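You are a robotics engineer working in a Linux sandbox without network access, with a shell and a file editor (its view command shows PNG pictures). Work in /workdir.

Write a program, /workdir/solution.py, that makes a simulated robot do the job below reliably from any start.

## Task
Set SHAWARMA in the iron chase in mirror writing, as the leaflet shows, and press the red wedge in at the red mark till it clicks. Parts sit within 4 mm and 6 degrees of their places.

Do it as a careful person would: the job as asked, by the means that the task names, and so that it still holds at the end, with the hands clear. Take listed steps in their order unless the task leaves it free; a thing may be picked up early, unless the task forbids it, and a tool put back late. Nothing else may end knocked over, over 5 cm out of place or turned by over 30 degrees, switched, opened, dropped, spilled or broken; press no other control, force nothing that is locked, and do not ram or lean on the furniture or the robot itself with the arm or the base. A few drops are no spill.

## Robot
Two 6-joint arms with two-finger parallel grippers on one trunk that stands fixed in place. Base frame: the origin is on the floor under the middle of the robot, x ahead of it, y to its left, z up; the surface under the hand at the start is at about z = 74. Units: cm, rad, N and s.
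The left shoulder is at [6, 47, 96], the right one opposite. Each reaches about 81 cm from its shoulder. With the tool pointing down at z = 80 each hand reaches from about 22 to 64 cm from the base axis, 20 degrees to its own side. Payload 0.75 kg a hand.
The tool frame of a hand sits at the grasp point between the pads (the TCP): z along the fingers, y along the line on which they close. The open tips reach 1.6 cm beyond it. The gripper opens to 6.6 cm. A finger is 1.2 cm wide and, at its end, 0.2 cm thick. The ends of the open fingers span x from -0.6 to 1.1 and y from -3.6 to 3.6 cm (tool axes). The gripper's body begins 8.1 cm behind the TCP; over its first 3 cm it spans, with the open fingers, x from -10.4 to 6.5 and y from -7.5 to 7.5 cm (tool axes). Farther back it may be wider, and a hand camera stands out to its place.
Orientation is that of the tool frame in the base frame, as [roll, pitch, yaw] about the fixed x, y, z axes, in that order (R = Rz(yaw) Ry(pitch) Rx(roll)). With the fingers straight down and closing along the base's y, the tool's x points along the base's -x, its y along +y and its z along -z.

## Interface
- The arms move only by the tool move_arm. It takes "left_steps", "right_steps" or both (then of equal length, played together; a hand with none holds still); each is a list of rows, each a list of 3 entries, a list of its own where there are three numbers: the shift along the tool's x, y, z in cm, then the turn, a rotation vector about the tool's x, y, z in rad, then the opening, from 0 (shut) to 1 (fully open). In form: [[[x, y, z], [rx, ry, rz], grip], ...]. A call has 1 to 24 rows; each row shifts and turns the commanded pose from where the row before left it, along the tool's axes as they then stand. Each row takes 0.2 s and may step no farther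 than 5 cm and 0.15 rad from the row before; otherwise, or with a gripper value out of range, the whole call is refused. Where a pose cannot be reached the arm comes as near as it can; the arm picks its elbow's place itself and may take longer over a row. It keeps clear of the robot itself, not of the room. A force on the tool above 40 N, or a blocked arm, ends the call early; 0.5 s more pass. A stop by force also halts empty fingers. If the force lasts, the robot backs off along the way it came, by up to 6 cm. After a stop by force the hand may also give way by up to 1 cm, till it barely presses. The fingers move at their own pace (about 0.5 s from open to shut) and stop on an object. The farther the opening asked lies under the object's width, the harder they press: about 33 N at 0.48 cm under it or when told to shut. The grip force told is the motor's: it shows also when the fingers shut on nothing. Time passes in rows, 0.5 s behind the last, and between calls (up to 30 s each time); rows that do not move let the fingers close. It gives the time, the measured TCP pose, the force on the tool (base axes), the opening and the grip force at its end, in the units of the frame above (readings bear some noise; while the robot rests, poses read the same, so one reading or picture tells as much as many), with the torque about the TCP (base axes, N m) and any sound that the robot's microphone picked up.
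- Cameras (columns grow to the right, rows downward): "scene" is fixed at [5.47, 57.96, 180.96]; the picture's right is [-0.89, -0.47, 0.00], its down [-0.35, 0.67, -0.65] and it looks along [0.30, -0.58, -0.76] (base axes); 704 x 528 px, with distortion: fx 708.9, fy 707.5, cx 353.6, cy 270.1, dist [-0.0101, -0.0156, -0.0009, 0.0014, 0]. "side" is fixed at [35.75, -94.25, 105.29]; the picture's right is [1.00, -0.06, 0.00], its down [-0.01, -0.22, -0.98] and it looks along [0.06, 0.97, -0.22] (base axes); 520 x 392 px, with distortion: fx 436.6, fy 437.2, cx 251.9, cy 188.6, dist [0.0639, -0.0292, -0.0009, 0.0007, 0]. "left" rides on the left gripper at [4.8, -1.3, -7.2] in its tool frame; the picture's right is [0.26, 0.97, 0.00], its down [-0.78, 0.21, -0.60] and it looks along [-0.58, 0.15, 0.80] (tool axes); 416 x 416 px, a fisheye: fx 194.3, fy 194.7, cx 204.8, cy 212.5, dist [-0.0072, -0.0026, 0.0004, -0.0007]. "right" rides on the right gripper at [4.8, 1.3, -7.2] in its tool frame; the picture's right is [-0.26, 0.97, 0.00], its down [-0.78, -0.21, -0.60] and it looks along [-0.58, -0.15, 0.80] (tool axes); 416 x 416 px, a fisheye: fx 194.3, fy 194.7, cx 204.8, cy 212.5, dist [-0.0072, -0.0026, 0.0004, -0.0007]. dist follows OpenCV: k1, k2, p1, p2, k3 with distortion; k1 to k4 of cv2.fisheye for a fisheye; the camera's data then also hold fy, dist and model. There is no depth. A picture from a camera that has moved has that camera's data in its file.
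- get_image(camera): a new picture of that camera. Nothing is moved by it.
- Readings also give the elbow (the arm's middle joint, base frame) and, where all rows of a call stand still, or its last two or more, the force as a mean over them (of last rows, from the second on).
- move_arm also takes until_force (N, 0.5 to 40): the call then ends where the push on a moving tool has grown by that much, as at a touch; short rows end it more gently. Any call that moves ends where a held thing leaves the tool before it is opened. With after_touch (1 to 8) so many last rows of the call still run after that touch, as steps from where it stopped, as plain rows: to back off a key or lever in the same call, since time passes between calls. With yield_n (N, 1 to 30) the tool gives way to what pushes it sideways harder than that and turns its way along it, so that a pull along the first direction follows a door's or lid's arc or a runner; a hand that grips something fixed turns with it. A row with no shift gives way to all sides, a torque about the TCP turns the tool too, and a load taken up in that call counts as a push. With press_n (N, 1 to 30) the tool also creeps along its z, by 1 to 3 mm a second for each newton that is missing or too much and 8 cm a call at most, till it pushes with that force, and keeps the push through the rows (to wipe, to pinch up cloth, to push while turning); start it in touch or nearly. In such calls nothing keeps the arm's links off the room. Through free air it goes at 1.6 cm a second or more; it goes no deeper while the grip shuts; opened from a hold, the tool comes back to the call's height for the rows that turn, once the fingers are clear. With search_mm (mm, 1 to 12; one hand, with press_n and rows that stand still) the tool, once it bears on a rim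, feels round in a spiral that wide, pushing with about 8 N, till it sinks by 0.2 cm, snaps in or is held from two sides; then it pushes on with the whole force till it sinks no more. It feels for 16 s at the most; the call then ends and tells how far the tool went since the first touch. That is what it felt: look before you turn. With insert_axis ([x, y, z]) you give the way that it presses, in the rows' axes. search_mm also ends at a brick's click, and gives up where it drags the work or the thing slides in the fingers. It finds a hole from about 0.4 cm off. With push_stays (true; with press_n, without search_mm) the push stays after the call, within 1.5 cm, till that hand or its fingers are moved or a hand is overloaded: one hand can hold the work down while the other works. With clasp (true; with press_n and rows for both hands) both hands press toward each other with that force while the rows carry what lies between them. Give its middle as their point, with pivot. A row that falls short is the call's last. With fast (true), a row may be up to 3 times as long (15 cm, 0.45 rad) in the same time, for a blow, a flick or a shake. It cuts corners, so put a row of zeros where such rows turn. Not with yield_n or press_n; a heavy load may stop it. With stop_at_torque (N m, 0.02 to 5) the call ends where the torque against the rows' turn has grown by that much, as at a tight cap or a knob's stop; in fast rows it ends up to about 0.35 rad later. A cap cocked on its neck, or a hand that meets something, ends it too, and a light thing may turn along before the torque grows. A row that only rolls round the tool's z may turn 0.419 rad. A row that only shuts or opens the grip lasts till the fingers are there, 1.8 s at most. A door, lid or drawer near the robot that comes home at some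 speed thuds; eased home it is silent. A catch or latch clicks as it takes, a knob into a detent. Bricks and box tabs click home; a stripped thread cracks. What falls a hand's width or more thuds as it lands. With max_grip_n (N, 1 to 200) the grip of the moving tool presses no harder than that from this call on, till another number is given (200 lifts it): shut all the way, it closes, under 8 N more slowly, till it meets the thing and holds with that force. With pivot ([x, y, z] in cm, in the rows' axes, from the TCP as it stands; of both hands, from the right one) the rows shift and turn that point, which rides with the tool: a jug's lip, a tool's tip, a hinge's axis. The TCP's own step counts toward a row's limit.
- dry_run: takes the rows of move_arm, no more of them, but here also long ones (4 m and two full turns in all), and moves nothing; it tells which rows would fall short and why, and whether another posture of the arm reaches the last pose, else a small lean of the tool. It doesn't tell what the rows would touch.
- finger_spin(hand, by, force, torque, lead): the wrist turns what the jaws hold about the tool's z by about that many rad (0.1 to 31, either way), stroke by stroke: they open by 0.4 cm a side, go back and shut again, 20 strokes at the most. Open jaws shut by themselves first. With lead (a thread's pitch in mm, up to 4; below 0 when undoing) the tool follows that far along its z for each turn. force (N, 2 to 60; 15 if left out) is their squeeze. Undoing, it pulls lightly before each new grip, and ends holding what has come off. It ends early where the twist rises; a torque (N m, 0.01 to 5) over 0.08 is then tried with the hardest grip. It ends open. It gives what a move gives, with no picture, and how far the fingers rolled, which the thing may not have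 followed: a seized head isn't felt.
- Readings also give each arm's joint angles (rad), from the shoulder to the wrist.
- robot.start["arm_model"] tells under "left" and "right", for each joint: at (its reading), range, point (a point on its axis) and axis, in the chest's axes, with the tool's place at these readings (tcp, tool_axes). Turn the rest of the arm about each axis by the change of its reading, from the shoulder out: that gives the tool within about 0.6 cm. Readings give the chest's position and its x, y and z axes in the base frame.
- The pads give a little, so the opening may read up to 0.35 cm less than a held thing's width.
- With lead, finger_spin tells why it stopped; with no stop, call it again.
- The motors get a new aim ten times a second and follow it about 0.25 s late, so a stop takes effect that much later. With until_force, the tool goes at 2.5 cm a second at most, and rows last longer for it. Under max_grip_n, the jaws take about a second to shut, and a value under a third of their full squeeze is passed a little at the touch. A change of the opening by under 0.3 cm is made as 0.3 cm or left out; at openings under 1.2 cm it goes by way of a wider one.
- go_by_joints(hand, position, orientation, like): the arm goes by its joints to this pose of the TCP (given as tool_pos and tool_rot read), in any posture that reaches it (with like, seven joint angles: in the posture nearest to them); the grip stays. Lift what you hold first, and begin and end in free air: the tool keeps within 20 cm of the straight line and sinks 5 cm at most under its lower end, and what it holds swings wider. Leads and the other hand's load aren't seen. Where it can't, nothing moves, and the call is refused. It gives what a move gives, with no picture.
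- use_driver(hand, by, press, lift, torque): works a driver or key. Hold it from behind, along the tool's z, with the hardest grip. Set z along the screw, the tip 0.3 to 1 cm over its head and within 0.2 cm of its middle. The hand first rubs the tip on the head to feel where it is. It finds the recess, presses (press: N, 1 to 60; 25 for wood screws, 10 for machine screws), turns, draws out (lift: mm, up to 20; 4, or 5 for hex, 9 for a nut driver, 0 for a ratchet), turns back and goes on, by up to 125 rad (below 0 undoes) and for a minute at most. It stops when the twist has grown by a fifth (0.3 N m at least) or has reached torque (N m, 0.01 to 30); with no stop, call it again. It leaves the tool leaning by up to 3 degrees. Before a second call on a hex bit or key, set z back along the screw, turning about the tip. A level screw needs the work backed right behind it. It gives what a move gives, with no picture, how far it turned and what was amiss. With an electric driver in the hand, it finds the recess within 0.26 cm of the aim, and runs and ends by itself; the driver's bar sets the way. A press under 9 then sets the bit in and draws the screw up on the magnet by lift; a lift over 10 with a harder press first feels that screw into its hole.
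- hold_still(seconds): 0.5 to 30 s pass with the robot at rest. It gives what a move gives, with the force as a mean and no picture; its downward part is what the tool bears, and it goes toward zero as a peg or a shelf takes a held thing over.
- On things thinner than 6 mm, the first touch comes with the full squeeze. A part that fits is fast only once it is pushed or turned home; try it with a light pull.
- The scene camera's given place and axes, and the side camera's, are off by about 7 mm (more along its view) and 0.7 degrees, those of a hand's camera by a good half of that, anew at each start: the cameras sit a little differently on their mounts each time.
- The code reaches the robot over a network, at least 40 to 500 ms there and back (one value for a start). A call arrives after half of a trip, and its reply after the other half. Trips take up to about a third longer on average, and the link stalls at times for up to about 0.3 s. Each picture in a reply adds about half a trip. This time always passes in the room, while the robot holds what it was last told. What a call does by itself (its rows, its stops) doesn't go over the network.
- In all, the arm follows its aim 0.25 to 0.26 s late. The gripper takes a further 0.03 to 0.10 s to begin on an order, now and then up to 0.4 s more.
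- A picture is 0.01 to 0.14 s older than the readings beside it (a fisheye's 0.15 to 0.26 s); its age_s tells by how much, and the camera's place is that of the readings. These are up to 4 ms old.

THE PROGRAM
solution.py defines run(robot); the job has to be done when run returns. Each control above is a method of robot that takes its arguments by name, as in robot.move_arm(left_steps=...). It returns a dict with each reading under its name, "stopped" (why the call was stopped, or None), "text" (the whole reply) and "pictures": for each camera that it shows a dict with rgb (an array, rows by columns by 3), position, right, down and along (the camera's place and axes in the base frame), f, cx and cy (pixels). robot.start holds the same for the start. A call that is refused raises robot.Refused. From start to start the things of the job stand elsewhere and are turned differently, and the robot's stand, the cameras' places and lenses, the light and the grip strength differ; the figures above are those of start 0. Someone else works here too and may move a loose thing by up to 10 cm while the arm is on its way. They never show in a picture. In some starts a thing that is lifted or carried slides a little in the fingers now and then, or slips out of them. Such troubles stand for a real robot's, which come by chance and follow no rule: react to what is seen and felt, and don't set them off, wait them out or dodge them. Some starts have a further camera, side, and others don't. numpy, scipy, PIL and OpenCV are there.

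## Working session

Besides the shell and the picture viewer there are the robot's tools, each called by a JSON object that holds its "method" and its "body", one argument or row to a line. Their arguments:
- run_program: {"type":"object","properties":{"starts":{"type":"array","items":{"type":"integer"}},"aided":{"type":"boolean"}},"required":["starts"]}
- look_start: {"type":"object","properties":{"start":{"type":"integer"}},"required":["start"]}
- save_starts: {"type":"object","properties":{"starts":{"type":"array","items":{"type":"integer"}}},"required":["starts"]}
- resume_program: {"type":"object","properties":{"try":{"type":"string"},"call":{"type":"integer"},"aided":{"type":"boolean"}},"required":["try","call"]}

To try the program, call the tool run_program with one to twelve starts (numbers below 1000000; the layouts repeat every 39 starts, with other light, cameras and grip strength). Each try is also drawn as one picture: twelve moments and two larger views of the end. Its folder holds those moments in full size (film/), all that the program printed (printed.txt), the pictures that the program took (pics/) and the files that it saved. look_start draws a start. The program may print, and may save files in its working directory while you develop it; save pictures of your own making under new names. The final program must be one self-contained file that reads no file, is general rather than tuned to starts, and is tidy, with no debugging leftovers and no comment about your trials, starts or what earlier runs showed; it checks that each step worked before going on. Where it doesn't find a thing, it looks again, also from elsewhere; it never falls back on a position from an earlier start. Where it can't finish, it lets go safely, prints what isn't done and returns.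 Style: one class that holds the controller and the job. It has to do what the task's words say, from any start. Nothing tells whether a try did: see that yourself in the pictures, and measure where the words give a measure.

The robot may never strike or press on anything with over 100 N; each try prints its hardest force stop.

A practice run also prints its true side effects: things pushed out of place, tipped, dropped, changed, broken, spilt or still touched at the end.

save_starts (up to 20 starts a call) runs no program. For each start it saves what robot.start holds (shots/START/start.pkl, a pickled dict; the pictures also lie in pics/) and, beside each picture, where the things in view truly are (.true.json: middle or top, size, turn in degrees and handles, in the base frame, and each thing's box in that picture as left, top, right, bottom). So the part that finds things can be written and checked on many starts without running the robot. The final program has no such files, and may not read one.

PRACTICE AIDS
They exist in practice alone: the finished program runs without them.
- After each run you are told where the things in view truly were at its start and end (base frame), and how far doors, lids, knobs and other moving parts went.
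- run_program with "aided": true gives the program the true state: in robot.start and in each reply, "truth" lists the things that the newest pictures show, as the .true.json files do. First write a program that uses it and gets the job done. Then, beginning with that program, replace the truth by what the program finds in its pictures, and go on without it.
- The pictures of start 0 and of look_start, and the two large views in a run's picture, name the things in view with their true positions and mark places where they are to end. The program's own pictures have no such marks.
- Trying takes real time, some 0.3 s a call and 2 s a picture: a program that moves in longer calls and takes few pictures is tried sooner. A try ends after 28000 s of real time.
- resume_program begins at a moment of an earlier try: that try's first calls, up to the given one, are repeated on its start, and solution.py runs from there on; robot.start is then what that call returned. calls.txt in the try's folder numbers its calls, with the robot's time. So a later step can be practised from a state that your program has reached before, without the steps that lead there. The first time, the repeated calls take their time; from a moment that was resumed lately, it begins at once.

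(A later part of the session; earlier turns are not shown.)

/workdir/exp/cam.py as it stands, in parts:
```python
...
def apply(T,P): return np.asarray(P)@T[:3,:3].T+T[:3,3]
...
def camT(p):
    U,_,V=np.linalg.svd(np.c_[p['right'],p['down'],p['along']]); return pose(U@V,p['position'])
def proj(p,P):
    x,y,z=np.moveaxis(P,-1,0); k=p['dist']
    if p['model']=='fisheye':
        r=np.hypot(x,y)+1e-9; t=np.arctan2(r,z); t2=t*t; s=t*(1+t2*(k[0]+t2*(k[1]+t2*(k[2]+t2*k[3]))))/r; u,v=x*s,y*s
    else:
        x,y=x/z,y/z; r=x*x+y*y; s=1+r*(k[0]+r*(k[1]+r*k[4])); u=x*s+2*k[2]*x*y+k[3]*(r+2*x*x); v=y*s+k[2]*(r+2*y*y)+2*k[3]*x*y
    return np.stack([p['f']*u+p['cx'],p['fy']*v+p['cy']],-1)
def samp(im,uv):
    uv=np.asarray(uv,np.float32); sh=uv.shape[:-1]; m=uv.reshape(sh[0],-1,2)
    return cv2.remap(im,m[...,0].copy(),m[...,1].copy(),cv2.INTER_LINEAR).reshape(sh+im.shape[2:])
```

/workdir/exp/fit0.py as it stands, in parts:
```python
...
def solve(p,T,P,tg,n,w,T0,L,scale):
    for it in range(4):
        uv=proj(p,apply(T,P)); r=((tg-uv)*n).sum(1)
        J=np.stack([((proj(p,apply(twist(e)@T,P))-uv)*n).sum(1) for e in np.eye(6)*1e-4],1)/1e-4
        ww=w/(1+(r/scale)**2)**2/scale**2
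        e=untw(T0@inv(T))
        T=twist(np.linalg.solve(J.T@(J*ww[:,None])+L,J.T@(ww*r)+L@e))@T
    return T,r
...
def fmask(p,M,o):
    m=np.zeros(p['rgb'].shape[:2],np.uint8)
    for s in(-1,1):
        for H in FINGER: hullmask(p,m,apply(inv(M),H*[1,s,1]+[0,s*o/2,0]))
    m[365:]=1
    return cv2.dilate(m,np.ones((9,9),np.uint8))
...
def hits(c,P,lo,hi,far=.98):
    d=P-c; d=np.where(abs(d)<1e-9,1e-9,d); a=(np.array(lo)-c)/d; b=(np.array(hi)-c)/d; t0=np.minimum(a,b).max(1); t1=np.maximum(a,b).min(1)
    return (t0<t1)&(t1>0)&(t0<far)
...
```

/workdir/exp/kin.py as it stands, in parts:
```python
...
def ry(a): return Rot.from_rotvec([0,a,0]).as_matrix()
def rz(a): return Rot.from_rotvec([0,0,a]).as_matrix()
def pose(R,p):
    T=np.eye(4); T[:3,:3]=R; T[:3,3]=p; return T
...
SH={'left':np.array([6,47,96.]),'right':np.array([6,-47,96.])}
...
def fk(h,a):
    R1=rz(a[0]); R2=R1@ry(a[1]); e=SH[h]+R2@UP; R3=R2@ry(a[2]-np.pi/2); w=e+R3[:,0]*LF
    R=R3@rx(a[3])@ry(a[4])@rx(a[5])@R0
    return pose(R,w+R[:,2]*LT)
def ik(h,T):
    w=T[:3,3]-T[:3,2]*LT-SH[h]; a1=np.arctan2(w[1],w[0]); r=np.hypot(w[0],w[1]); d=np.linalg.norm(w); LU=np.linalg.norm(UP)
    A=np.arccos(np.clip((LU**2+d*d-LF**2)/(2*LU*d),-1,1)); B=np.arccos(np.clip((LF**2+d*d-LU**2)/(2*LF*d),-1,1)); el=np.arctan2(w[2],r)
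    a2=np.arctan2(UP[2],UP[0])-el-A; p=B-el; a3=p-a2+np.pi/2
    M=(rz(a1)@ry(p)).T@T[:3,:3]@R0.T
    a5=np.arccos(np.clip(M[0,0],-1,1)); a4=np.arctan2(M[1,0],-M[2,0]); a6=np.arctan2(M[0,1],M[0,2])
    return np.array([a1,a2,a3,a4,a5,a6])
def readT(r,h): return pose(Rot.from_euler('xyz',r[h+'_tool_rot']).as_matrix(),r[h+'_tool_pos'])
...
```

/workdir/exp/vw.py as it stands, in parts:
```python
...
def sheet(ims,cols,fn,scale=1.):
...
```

View /workdir/v/a.png

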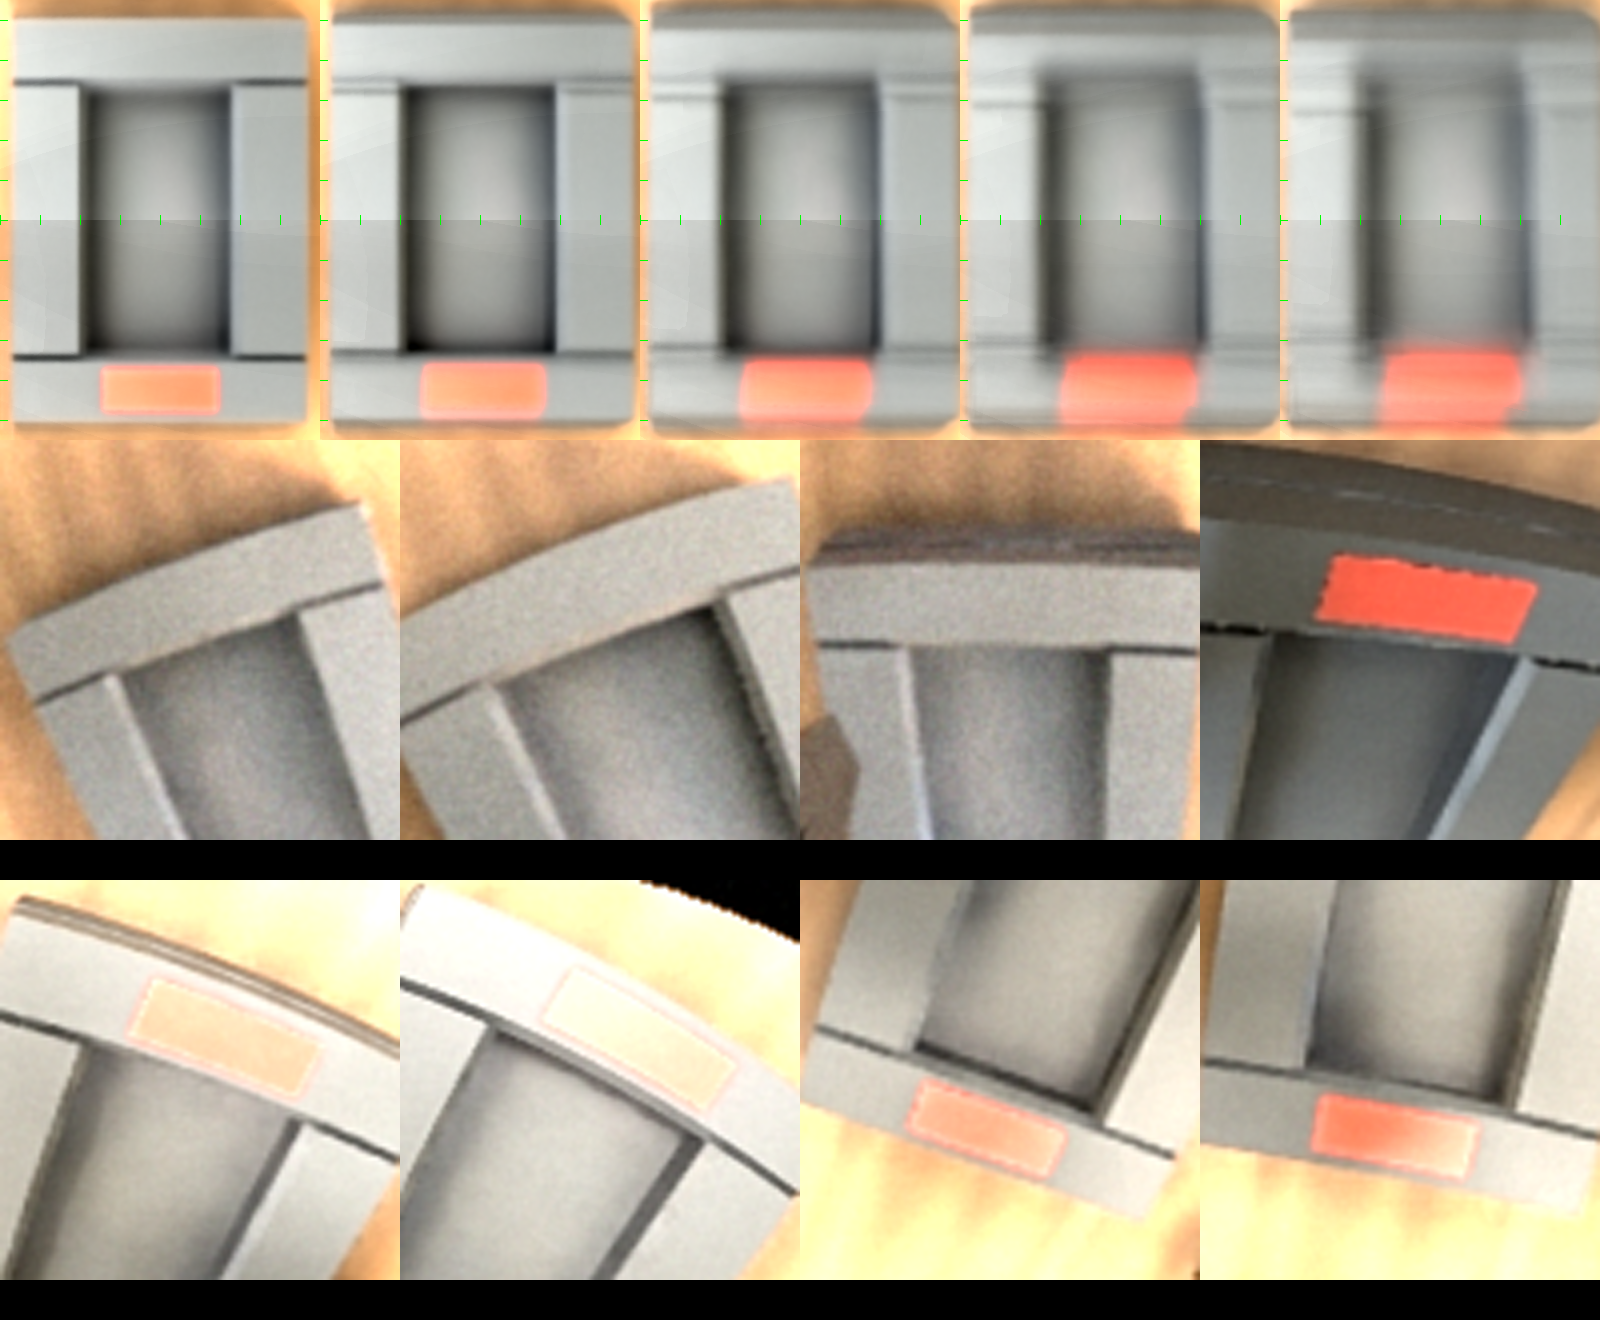

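```bash
cd /workdir; cat > exp/a7.py <<'E'
for f in 'kin vw cam fit0'.split(): exec(open(f'exp/{f}.py').read())
G,V=pickle.load(open('exp/views.pkl','rb'))
def dif(U,T): return np.r_[U[:3,3]-T[:3,3],Rot.from_matrix(U[:3,:3]@T[:3,:3].T).as_rotvec()]
def jac(h,q):
    T=fk(h,q); return np.array([dif(fk(h,q+e),T)/1e-5 for e in np.eye(6)*1e-5]).T
def skew(v): return np.cross(np.eye(3),v)
for p in V:
    h=p['cam']; R=readT(p['r'],h); U=p['K']@inv(p['T'])@inv(p['M']); p['e']=dif(U,R); q=ik(h,R); J=jac(h,q)
    P,tg,n,w,kd,r=p['A']; Pw=apply(p['K'],P); f=lambda U:proj(p,apply(inv(U@p['M']),Pw)); uv=f(U)
    D=np.stack([((f(pose(Rot.from_rotvec(e[3:]).as_matrix()@U[:3,:3],U[:3,3]+e[:3]))-uv)*n).sum(1) for e in np.eye(6)*1e-4],1)/1e-4
    ww=w/(1+(r/.6)**2)**2/.6**2; p['C']=np.linalg.inv(D.T@(D*ww[:,None])+np.diag([1]*3+[300]*3))
    B=np.eye(6); B[:3,3:]=-skew(R[:3,3]-[40,0,80])
    p['f_']=dict(const=np.eye(6)*([.5]*3+[.05]*3),base=B[:,3:]*.02,joint=J*.03,tool=np.vstack([R[:3,:3],np.zeros((3,3))])*.2,toolr=np.vstack([np.zeros((3,3)),R[:3,:3]])*.005,sag=J[:,[1,2,4]]*J[2,[1,2,4]]/50*.02,
      lin=np.kron(np.eye(6)*([.1]*3+[.01]*3),((R[:3,3]-[40,0,80])/20)[None]),rotlin=np.kron(np.eye(6)*([.1]*3+[.005]*3),R[:3,:3].reshape(1,9)),
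      jrot=np.vstack([J[:3]*0,J[3:]])*.03)
    p['q']=q
for use in ('const','const tool','const jrot tool','const joint','const base joint','const base joint tool toolr','const base joint tool toolr sag','const base joint tool toolr jrot','const base joint tool toolr sag jrot lin rotlin'):
    res=[]
    for s in (9,27,37,38,0,34):
      for h in SH:
        P=[p for p in V if p['s']==s and p['cam']==h and p['good']>60]
        A=[np.hstack([p['f_'][k] for k in use.split()]) for p in P]; W=[np.linalg.inv(p['C']*2+np.diag([.04]*3+[.003]*3)**2) for p in P]
        H=np.eye(A[0].shape[1])+sum(a.T@w@a for a,w in zip(A,W)); g=sum(a.T@w@p['e'] for a,w,p in zip(A,W,P))
        for a,w,p in zip(A,W,P):
            if np.trace(p['C'][:3,:3])<.1**2: res.append(p['e']-a@np.linalg.solve(H-a.T@w@a,g-a.T@w@p['e']))
        if use=='const base joint tool toolr': x=np.linalg.solve(H,g); print('     ',s,h,np.round(x[6:9]*20),np.round(x[9:15]*30),np.round(x[15:18]*.2,2),np.round(x[18:]*5))
    res=np.array(res); print(use,len(res),1.48*np.median(abs(res),0),np.percentile(abs(res),97,axis=0))
E
time python3 exp/a7.py
```

```text
const 286 [0.102 0.104 0.08  0.005 0.006 0.004] [0.265 0.27  0.211 0.012 0.022 0.018]
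const tool 286 [0.098 0.111 0.078 0.005 0.006 0.005] [0.258 0.261 0.211 0.012 0.022 0.018]
const jrot tool 286 [0.095 0.108 0.076 0.003 0.003 0.002] [0.247 0.258 0.209 0.007 0.009 0.004]
const joint 286 [0.038 0.051 0.048 0.003 0.002 0.002] [0.136 0.12  0.185 0.006 0.008 0.004]
const base joint 286 [0.033 0.051 0.039 0.003 0.003 0.001] [0.144 0.118 0.197 0.006 0.007 0.003]
      9 left [ 7. -2.  2.] [  7.  -8.   3. -29. -16.  20.] [ 0.01  0.01 -0.02] [ 2. -3.  1.]
      9 right [-6.  5.  3.] [-15.  -8.   3.  43.   3. -46.] [-0.02  0.02 -0.05] [-0. -2. -1.]
      27 left [11. -0. -7.] [-16.  -5.  -4.  76.  42.   8.] [-0.01  0.03 -0.02] [ 3. -1.  0.]
      27 right [-2. -6.  2.] [-25.   1.  -1.  75.  -2.  -2.] [-0.01  0.02 -0.03] [-1. -2. -0.]
      37 left [7. 2. 1.] [-12.  -6.   2.  38.   0. -29.] [-0.01  0.02  0.07] [ 2. -3. -1.]
      37 right [-5.  0.  5.] [ -6.  -5.  10.  -2.  14. -22.] [0.   0.06 0.2 ] [ 1.  0. -1.]
      38 left [ 5.  4. -2.] [  7. -10.   4. -18.   5.   9.] [0.   0.02 0.06] [ 2. -1.  0.]
      38 right [-8. -0.  4.] [ 13.  -3.   4. -60.  17. -10.] [ 0.    0.01 -0.05] [-0. -3. -0.]
      0 left [5. 3. 7.] [-12.  -3. -12.   3. -19.   3.] [-0.    0.01 -0.01] [ 2. -2.  0.]
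      0 right [-1.  1.  9.] [ -7.  -3.   3. -10.  43. -10.] [ 0.01  0.02 -0.21] [ 1. -2. -0.]
      34 left [ 0. 11.  3.] [  2. -12.  -4. -15.  -3.   6.] [0.01 0.01 0.03] [ 2. -2.  0.]
      34 right [-33.  49.  -4.] [-11. -49.   5.  39.  21.  34.] [-0.02  0.02  0.28] [2. 0. 1.]
const base joint tool toolr 286 [0.03  0.048 0.041 0.002 0.002 0.001] [0.14  0.117 0.204 0.005 0.006 0.003]
const base joint tool toolr sag 286 [0.031 0.05  0.037 0.002 0.002 0.001] [0.132 0.122 0.167 0.007 0.009 0.003]
const base joint tool toolr jrot 286 [0.031 0.048 0.041 0.002 0.002 0.001] [0.138 0.12  0.203 0.005 0.006 0.003]
const base joint tool toolr sag jrot lin rotlin 286 [0.031 0.045 0.033 0.002 0.002 0.001] [0.129 0.135 0.173 0.005 0.007 0.004]
real	0m1.420s
user	0m1.456s
sys	0m0.151s
```

```bash
cd /workdir; cat > exp/a8.py <<'E'
for f in 'kin vw cam fit0'.split(): exec(open(f'exp/{f}.py').read())
G,V=pickle.load(open('exp/views.pkl','rb'))
S=50; g=(np.arange(220)-109.5)/S; X,Y=np.meshgrid(g,-g)
out={}; ims=[]
for L in 'shawrmen':
    A=[]
    for p in V:
        if p['good']<60: continue
        for t in p['truth']:
            if t['name']==f'letter {L} block' and t['tilt']==0:
                O=p['T']@inv(p['K'])@pose(rz(np.radians(t['yaw'])),[*t['centre'][:2],t['foot_top_z'][1]]); c=inv(O)[:3,3]; d=np.linalg.norm(c)
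                if d<19 and c[2]/d>.85:
                    uv=proj(p,apply(O,np.dstack([X,Y,0*X])))
                    if samp(fmask(p,p['M'],6.6),uv).any() or np.hypot(uv[...,0]-205,uv[...,1]-212).max()>200: continue
                    A.append((d,samp(p['rgb'].astype(np.float32),uv)))
    m=np.mean([a for d,a in A],0)
    mask=((abs(X)<t['size'][0]/2+.6)&(abs(Y)<1.7)).astype(np.uint8)
    for it in range(3):
        B=[];Ws=[]
        for d,a in A:
            try: cc,W=cv2.findTransformECC(m[...,1],a[...,1],np.eye(2,3,dtype=np.float32),cv2.MOTION_AFFINE,(3,50,1e-5),mask,1)
            except cv2.error: continue
            if cc>.8: B.append((d,cv2.warpAffine(a,W,(220,220),flags=cv2.INTER_LINEAR|cv2.WARP_INVERSE_MAP,borderMode=cv2.BORDER_REPLICATE)))
        m=(sum(a/d**4 for d,a in B)/sum(1/d**4 for d,a in B)).astype(np.float32)
    print(L,len(A),len(B)); out[L]=m; im=cv2.resize(m,None,fx=1.8,fy=1.8).astype(np.uint8)
    for k in np.arange(-2,2.1,.5): j=int(198+k*90); im[j,::9]=(0,255,255); im[::9,j]=(0,255,255)
    ims.append(im)
pickle.dump(out,open('exp/glyphs.pkl','wb'))
o=[]
for p in V:
    for t in p['truth']:
        if t['name']=='red wedge':
            c=apply(p['T']@inv(p['K']),t['centre']); u,v=proj(p,c).astype(int); cw=(p['K']@inv(p['T']))[:3,3]-t['centre']; d=np.linalg.norm(c)
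            if d<20 and np.hypot(u-205,v-212)<165 and not fmask(p,p['M'],6.6)[v-12:v+12,u-12:u+12].any() and (cw[2]/d<.85 or t['tilt']>0): o.append((d,cv2.resize(p['rgb'][v-36:v+36,u-36:u+36],(396,396),interpolation=cv2.INTER_CUBIC)))
o.sort(key=lambda a:a[0]); print(len(o))
sheet(ims+[a for d,a in o[:8]],4,'a')
E
time python3 exp/a8.py
```

```text
s 10 10
h 20 18
a 57 53
w 20 20
r 13 13
m 25 25
e 23 23
n 10 10
12
real	0m18.587s
user	0m18.514s
sys	0m0.175s
```

View /workdir/v/a.png

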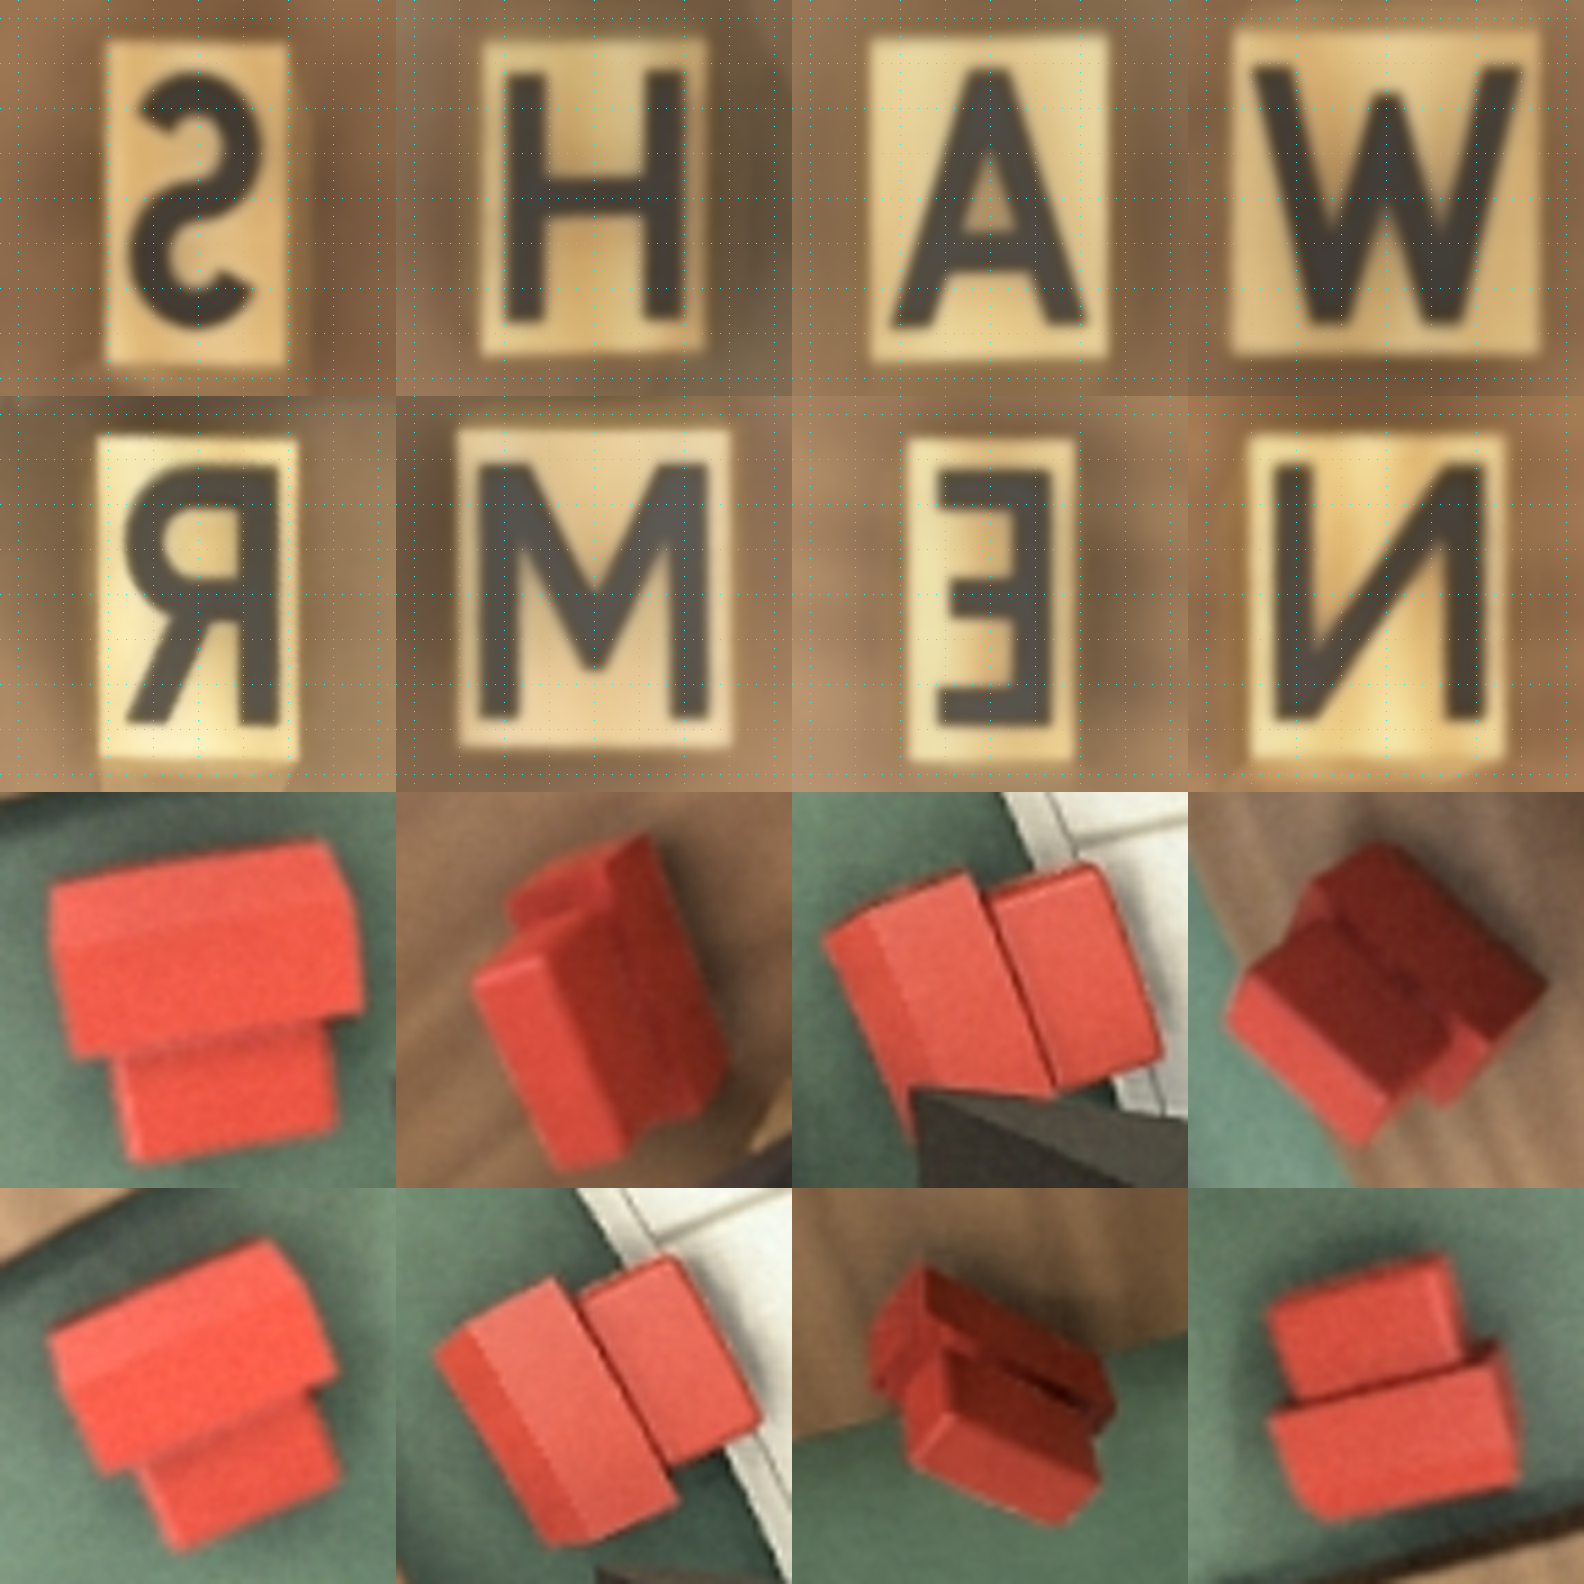

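```bash
cd /workdir; cat > exp/a9.py <<'E'
for f in 'kin vw cam fit0'.split(): exec(open(f'exp/{f}.py').read())
G,V=pickle.load(open('exp/views.pkl','rb'))
rng=np.random.default_rng(0)
panels=[]
for s in (9,27,37,38,0,34):
  for h in SH:
    im=np.zeros((400,400,3),np.uint8); st={}
    for p in V:
        if p['s']!=s or p['cam']!=h or p['good']<70: continue
        lg=np.log(cv2.GaussianBlur(p['rgb'].astype(np.float32),(0,0),.8)+4); m=fmask(p,p['M'],6.6); c=inv(p['T'])[:3,3]
        def get(P,k):
            uv=proj(p,apply(p['T'],P)); ok=(samp(m,uv)==0)&(np.hypot(uv[:,0]-205,uv[:,1]-212)<190)&(np.linalg.norm(P-c,axis=1)<30)&~hits(apply(p['K'],c),apply(p['K'],P),[-30,-70,78],[19,70,84])
            if ok.any(): st.setdefault(k,[]).append(samp(lg,uv[ok]))
        P=rng.uniform([-19,-30,0],[13,30,0],(300,3)); get(P[~hits(c,P,[-4.5,-14,-1],[4.5,14,2.6],1.1)],'board')
        P=rng.uniform([-19,33,-1.2],[13,40,-1.2],(100,3)); P[::2,1]*=-1; get(P,'table')
        get(rng.uniform([-3.3,-12,2.2],[3.3,11,2.2],(50,3)),'chase')
        for t in p['truth']:
            O=inv(p['K'])@pose(rz(np.radians(t['yaw'])),t['centre'])
            if 'block' in t['name'] and t['tilt']==0:
                w=t['size'][0]/2; cc=apply(inv(O),c)
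                for a,e in ((0,w),(1,1.8)):
                    if (abs(cc[a])-e)/np.linalg.norm(cc)>.4:
                        P=rng.uniform(-.4,.4,(8,3)); P[:,a]=e*np.sign(cc[a]); get(apply(O,P),'side')
                if t['name'][7]=='a': get(apply(O,np.array([[.85,1,1],[-.85,1,1],[.85,1.3,1],[-.85,1.3,1]])),'top')
            if 'wedge' in t['name']: get(apply(O,rng.uniform(-.3,.3,(10,3))),'red')
    txt=f'{s} {h}'
    for k,col in dict(board=(170,100,50),table=(0,200,100),chase=(128,128,255),side=(255,255,0),top=(255,255,255),red=(255,0,0)).items():
        if k not in st: continue
        L=np.vstack(st[k]); u=L[:,0]-L[:,1]; v=L[:,1]-L[:,2]; txt+=f' | {k} {np.median(u):.2f} {np.median(v):.2f} L{np.median(L[:,1]):.2f}'
        im[np.clip(300-v*300,0,399).astype(int),np.clip(170+u*300,0,399).astype(int)]=col
    print(txt); panels.append(cv2.dilate(im,np.ones((2,2))))
sheet(panels,4,'a')
E
time python3 exp/a9.py
```

```text
9 left | board 0.26 0.30 L4.88 | table -0.14 0.17 L5.08 | chase 0.00 -0.01 L4.54 | side 0.28 0.48 L4.63 | top 0.20 0.36 L4.94
9 right | board 0.26 0.30 L4.85 | table -0.15 0.19 L4.78 | chase 0.00 -0.01 L4.60 | side 0.25 0.43 L4.57 | top 0.18 0.36 L5.25 | red 1.05 0.26 L4.09
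27 left | board 0.18 0.34 L4.94 | table -0.21 0.20 L5.22 | chase -0.07 0.03 L4.54 | side 0.18 0.47 L4.77 | top 0.02 0.31 L5.45
27 right | board 0.24 0.34 L4.81 | table -0.16 0.25 L4.73 | chase -0.02 0.04 L4.55 | side 0.25 0.49 L4.55 | top 0.13 0.37 L5.29 | red 0.95 0.26 L4.21
37 left | board 0.25 0.32 L4.85 | table -0.14 0.18 L5.07 | chase 0.00 0.02 L4.41 | side 0.29 0.46 L4.53 | top 0.12 0.31 L5.36Traceback (most recent call last):
  File "/workdir/exp/a9.py", line 18, in <module>
    O=inv(p['K'])@pose(rz(np.radians(t['yaw'])),t['centre'])
                                     ~^^^^^^^
KeyError: 'yaw'

real	0m1.218s
user	0m1.224s
sys	0m0.179s
```

View /workdir/v/a.png

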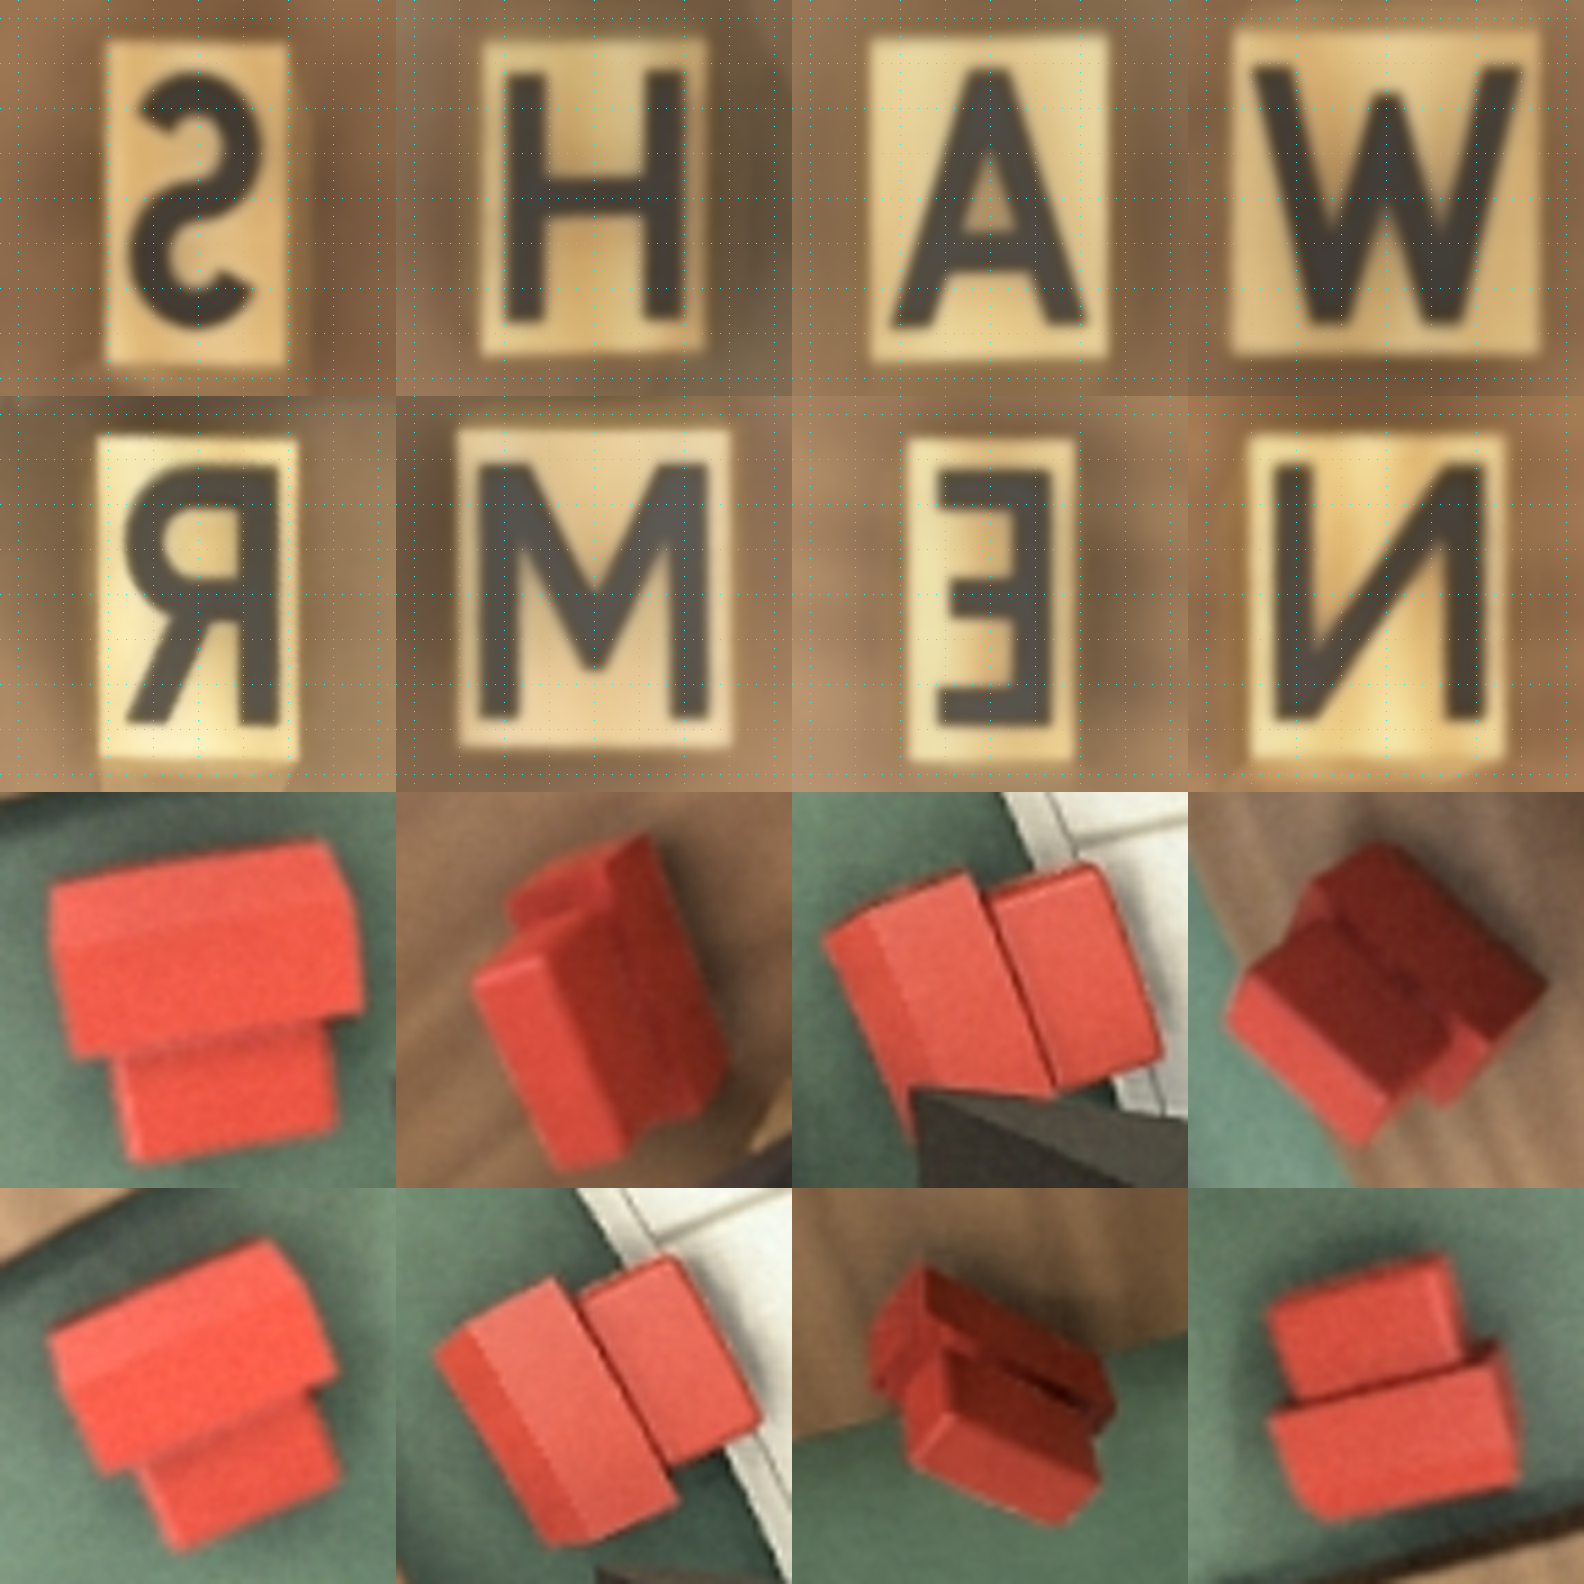

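```bash
cd /workdir; sed -i "s/np.radians(t\['yaw'\])/np.radians(t.get('yaw',0))/; s/sheet(panels,4,'a')/sheet(panels,4,'a',.75)/" exp/a9.py; python3 exp/a9.py | tail -7
```

```text
37 right | board 0.22 0.29 L5.04 | table -0.18 0.19 L5.01 | chase -0.02 -0.00 L4.80 | side 0.23 0.42 L4.80 | top 0.04 0.30 L5.51 | red 0.96 0.23 L4.48
38 left | board 0.25 0.28 L4.79 | table -0.16 0.15 L5.01 | chase -0.01 -0.02 L4.33 | side 0.27 0.46 L4.46 | top 0.19 0.35 L5.25 | red 1.14 0.29 L3.86
38 right | board 0.22 0.26 L4.92 | table -0.20 0.16 L4.90 | chase -0.04 -0.05 L4.72 | side 0.24 0.44 L4.67 | top 0.17 0.36 L5.21 | red 0.99 0.21 L3.96
0 left | board 0.24 0.33 L4.90 | table -0.17 0.18 L5.18 | chase -0.02 0.02 L4.41 | side 0.24 0.45 L4.68 | top 0.06 0.31 L5.47
0 right | board 0.29 0.35 L5.00 | table -0.14 0.20 L5.06 | chase -0.01 0.00 L4.58 | side 0.25 0.44 L4.79 | top 0.05 0.30 L5.50 | red 0.64 0.19 L4.90
34 left | board 0.25 0.33 L5.18 | table -0.12 0.20 L5.42 | chase 0.02 0.06 L4.73 | side 0.27 0.50 L4.96 | top 0.00 0.19 L5.55 | red 0.73 0.20 L4.83
34 right | board 0.20 0.32 L5.01 | table -0.19 0.22 L5.06 | chase -0.04 0.02 L4.81 | side 0.23 0.50 L4.69 | top 0.01 0.21 L5.50 | red 0.69 0.15 L4.75
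```

View /workdir/v/a.png

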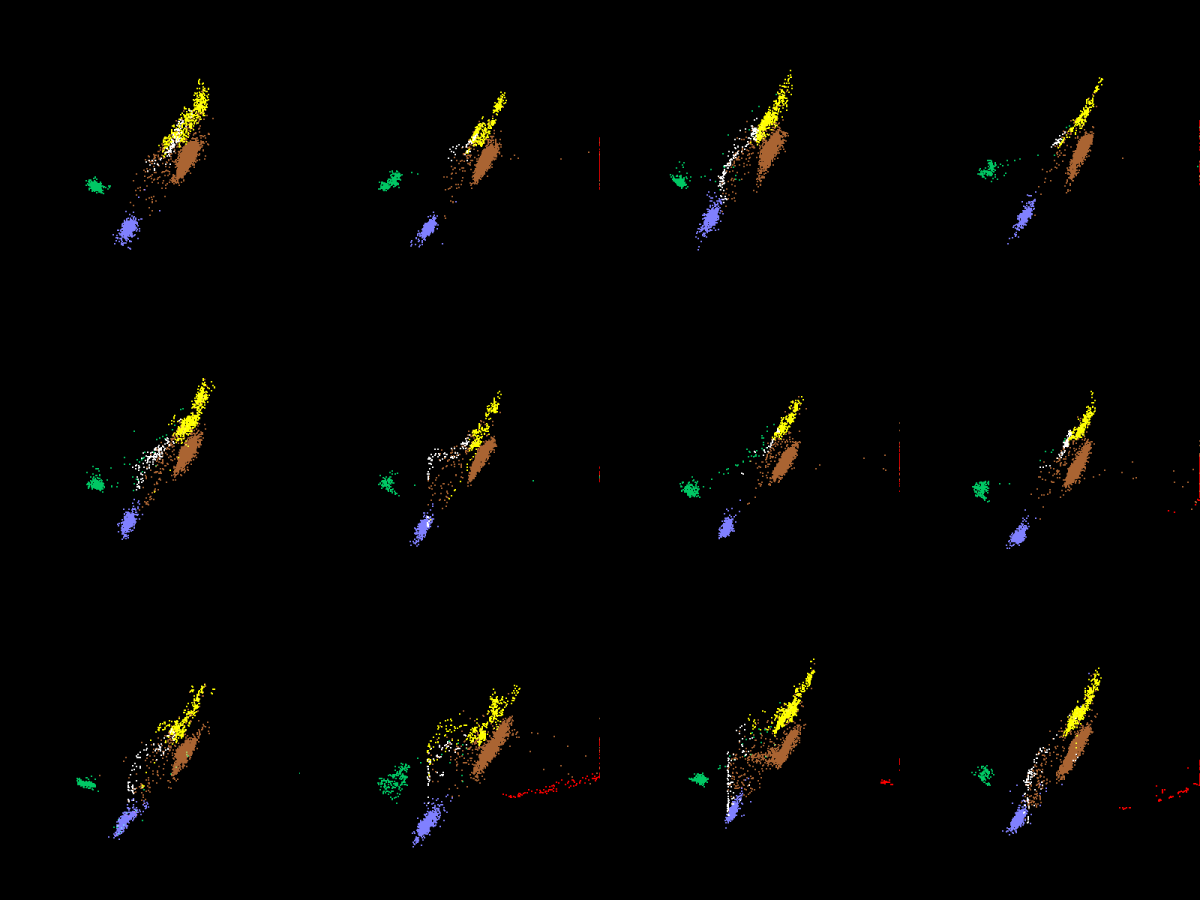

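```bash
cd /workdir; cat > exp/a10.py <<'E'
for f in 'kin vw cam fit0'.split(): exec(open(f'exp/{f}.py').read())
from scipy.optimize import least_squares
G,V=pickle.load(open('exp/views.pkl','rb'))
obs={}
for p in V:
    for t in p['truth']:
        if t['name']=='red wedge' and p['good']>60 and t['tilt'] in(0,90):
            c=apply(p['T']@inv(p['K']),t['centre']); u,v=proj(p,c).astype(int); d=np.linalg.norm(c)
            if d<24 and np.hypot(u-205,v-212)<170 and 45<v and 45<u<370 and not fmask(p,p['M'],6.6)[v-20:v+20,u-20:u+20].any():
                im=p['rgb'][v-44:v+44,u-44:u+44].astype(np.float32); r=im[...,0]-1.75*im[...,1]+.5*im[...,2]; hi=np.percentile(r[r>.5*r.max()],40); m=np.clip((r/hi-.5)*2+.5,0,1)
                obs.setdefault(p['s'],[t,[]])[1].append((p,u-44,v-44,m))
print({s:len(o[1]) for s,o in obs.items()})
def parts(x):
    a,b,zt,zb,kw,kl=x[:6]
    return [np.array([[X,Y,Z-1.9] for X,Z in((-a,0),(b,0),(.8,zt),(-.8,zt),(.8,zb),(-.8,zb)) for Y in(-1.8,1.8)]),np.array([[X,Y,Z-1.9] for X in(-kw,kw) for Y in(-kl,kl) for Z in(zb,3.8)])]
def rend(p,u,v,O,x):
    m=np.zeros((88*6,88*6),np.uint8)
    for P in parts(x): cv2.fillConvexPoly(m,cv2.convexHull(np.round(((proj(p,apply(p['T']@inv(p['K'])@O,P))-[u,v]+.5)*6-.5)*16).astype(np.int32)),255,cv2.LINE_8,4)
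    return cv2.GaussianBlur(cv2.resize(m,(88,88),interpolation=cv2.INTER_AREA)/255.,(0,0),.8)
base={}
x0=np.array([.45,.45,1,2.2,.55,1.4])
for s,(t,L) in obs.items():
    C=[pose(rz(np.radians(t['yaw'])),t['centre'])] if t['tilt']==0 else [pose(rz(a)@ry(np.pi/2),t['centre']) for a in np.arange(0,6.3,.05)]
    base[s]=min(C,key=lambda O:sum(((rend(p,u,v,O,x0)-m)**2).sum() for p,u,v,m in L))
def f(x):
    x=x-10; r=[]
    for i,(s,(t,L)) in enumerate(obs.items()):
        d=x[6+4*i:10+4*i]; O=pose(rz(d[3]/2)@base[s][:3,:3],base[s][:3,3]+d[:3])
        r+=[(rend(p,u,v,O,x)-m).ravel() for p,u,v,m in L]
    return np.concatenate(r)
s=least_squares(f,np.r_[x0,np.zeros(4*len(obs))]+10,diff_step=.003,max_nfev=8); print(s.x-10)
def dif(U,T): return np.r_[U[:3,3]-T[:3,3],Rot.from_matrix(U[:3,:3]@T[:3,:3].T).as_rotvec()]
def jac(h,q):
    T=fk(h,q); return np.array([dif(fk(h,q+e),T)/1e-5 for e in np.eye(6)*1e-5]).T
D=[]
for s in (9,27,37,38,0,34):
    d=pickle.load(open(f'runs/006_start{s}/data.pkl','rb')); last={}
    for l in d['log']:
        h=l['h']; q=ik(h,readT(l['r'],h))
        if l['kind']=='hold' and l['tag']!='body' and h in last:
            J=jac(h,q); J[:3]/=100; F=np.array(l['r'][h+'_mean force'])
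            D.append((q,q-ik(h,l['cmd']),q-last[h],J.T@np.r_[F,l['r'][h+'_torque']],-J[2]*100,np.r_[F,np.linalg.norm(l['cmd'][:3,3]-LT*l['cmd'][:3,2]-SH[h]),s,0]))
        if l['kind']!='jump': last[h]=q
D=np.array(D)
for j in range(6):
    for sg in(1,-1):
        k=D[:,2,j]*sg>.03; A=np.c_[np.ones(k.sum()),D[k,4,j]]; c=np.linalg.lstsq(A,D[k,1,j]*1000,rcond=1e-4)[0]; print(j,sg,k.sum(),c,'lever',D[k,4,j].mean().round(1),D[k,4,j].std().round(1),'mean',(D[k,1,j]*1000).mean().round(1),'res',np.std(A@c-D[k,1,j]*1000).round(1))
    A=np.c_[D[:,1,j],np.ones(len(D)),D[:,4,j]]; c=np.linalg.lstsq(A,D[:,3,j],rcond=1e-7)[0]; print('   kp',c,np.std(A@c-D[:,3,j]),D[:,3,j].std())
for a in range(44,58,2):
    k=(D[:,5,3]>a)&(D[:,5,3]<a+2); print(a,k.sum(),np.percentile(np.linalg.norm(D[k,5,:3],axis=1),[50,100]))
ims=[]
for s in (9,8,32,0):
  st=pickle.load(open(f'shots/{s}/start.pkl','rb')); th=__import__('json').load(open(f'shots/{s}/pics/000_scene.true.json'))['things']
  for c in('side',):
    p=st['pictures'][c]; im=cv2.resize((255*(p['rgb']/255.)**.6).astype(np.uint8),None,fx=1.6,fy=1.6)
    def dots(P,col):
        Pc=apply(inv(camT(p)),P)
        for q in proj(p,Pc[Pc[:,2]>20]): cv2.circle(im,tuple(np.round(q*1.6).astype(int).tolist()),1,col,-1)
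    dots(seg([18,-60,83.3],[18,60,83.3],3)[0],(0,255,0)); dots(seg([18,-60,79.3],[18,60,79.3],3)[0],(255,0,0))
    for t in th:
        if 'leaflet' in t['name']:
            O=pose(rz(np.radians(t['yaw']+90)),[*t['centre'][:2],74]); C=[[-9.65,-21,0],[-9.65,21,0],[3.7,21,26.5],[3.7,-21,26.5]]
            for i in range(4): dots(apply(O,seg(C[i-1],C[i],2)[0]),(0,0,255))
    ims.append(im)
sheet(ims,2,'a')
E
time python3 exp/a10.py
```

```text
{9: 3, 27: 3, 37: 1, 38: 9, 0: 3}
[ 0.25   0.17   1.416  2.067  0.575  1.324  0.045 -0.019  0.011 -0.015  0.002 -0.035 -0.077  0.034  0.241  0.124 -0.427 -0.012  0.056 -0.029 -0.011  0.007  0.045  0.015 -0.097 -0.016]
0 1 114 [-2.396  0.   ] lever -0.0 0.0 mean -2.4 res 1.1
0 -1 113 [2.646 0.   ] lever 0.0 0.0 mean 2.6 res 1.2
   kp [74.393 -0.009  0.   ] 0.15262156632696836 0.24479989123572155
1 1 172 [-6.559  0.232] lever 50.3 9.4 mean 5.1 res 1.9
1 -1 120 [10.065  0.681] lever 46.6 8.5 mean 41.8 res 2.0
   kp [ 4.613 -1.41   0.039] 1.2596695079904303 1.3168688628380134
2 1 159 [-8.868  0.284] lever 27.9 2.9 mean -0.9 res 2.9
2 -1 182 [14.365 -0.076] lever 29.9 3.7 mean 12.1 res 3.5
   kp [418.569  -2.145   0.003] 1.7383525666378727 3.4679511298850954
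3 1 0 [0. 0.] lever nan nan mean nan res nan
3 -1 0 [0. 0.] lever nan nan mean nan res nan
   kp [-3.433 -0.003 -0.003] 0.09606575598373641 0.09634609895638149
4 1 173 [-3.901  0.458] lever 2.0 2.6 mean -3.0 res 3.4
4 -1 187 [3.187 0.35 ] lever 3.8 2.8 mean 4.5 res 3.6
   kp [-131.258    0.001    0.134] 2.251209440446387 2.334462802912313
5 1 181 [-3.122 -0.   ] lever 0.0 0.0 mean -3.1 res 3.8
5 -1 183 [ 3.276 -0.   ] lever -0.0 0.0 mean 3.3 res 3.8
   kp [ 5.562 -0.    -0.   ] 0.034934668994291075 0.04424264711438335
44 28 [11.907 15.183]
46 45 [12.233 16.321]
48 34 [12.583 17.443]
50 31 [14.246 18.208]
52 30 [15.642 20.713]
54 27 [17.801 22.023]
56 77 [18.63  23.996]/workdir/exp/a10.py:47: RuntimeWarning: Mean of empty slice.
  k=D[:,2,j]*sg>.03; A=np.c_[np.ones(k.sum()),D[k,4,j]]; c=np.linalg.lstsq(A,D[k,1,j]*1000,rcond=1e-4)[0]; print(j,sg,k.sum(),c,'lever',D[k,4,j].mean().round(1),D[k,4,j].std().round(1),'mean',(D[k,1,j]*1000).mean().round(1),'res',np.std(A@c-D[k,1,j]*1000).round(1))
numpy/_core/_methods.py:144: RuntimeWarning: invalid value encountered in scalar divide
  ret = ret.dtype.type(ret / rcount)
numpy/_core/_methods.py:222: RuntimeWarning: Degrees of freedom <= 0 for slice
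  ret = _var(a, axis=axis, dtype=dtype, out=out, ddof=ddof,
numpy/_core/_methods.py:180: RuntimeWarning: invalid value encountered in divide
  arrmean = um.true_divide(arrmean, div, out=arrmean,
numpy/_core/_methods.py:214: RuntimeWarning: invalid value encountered in scalar divide
  ret = ret.dtype.type(ret / rcount)

real	0m4.125s
user	0m4.966s
sys	0m0.549s
```

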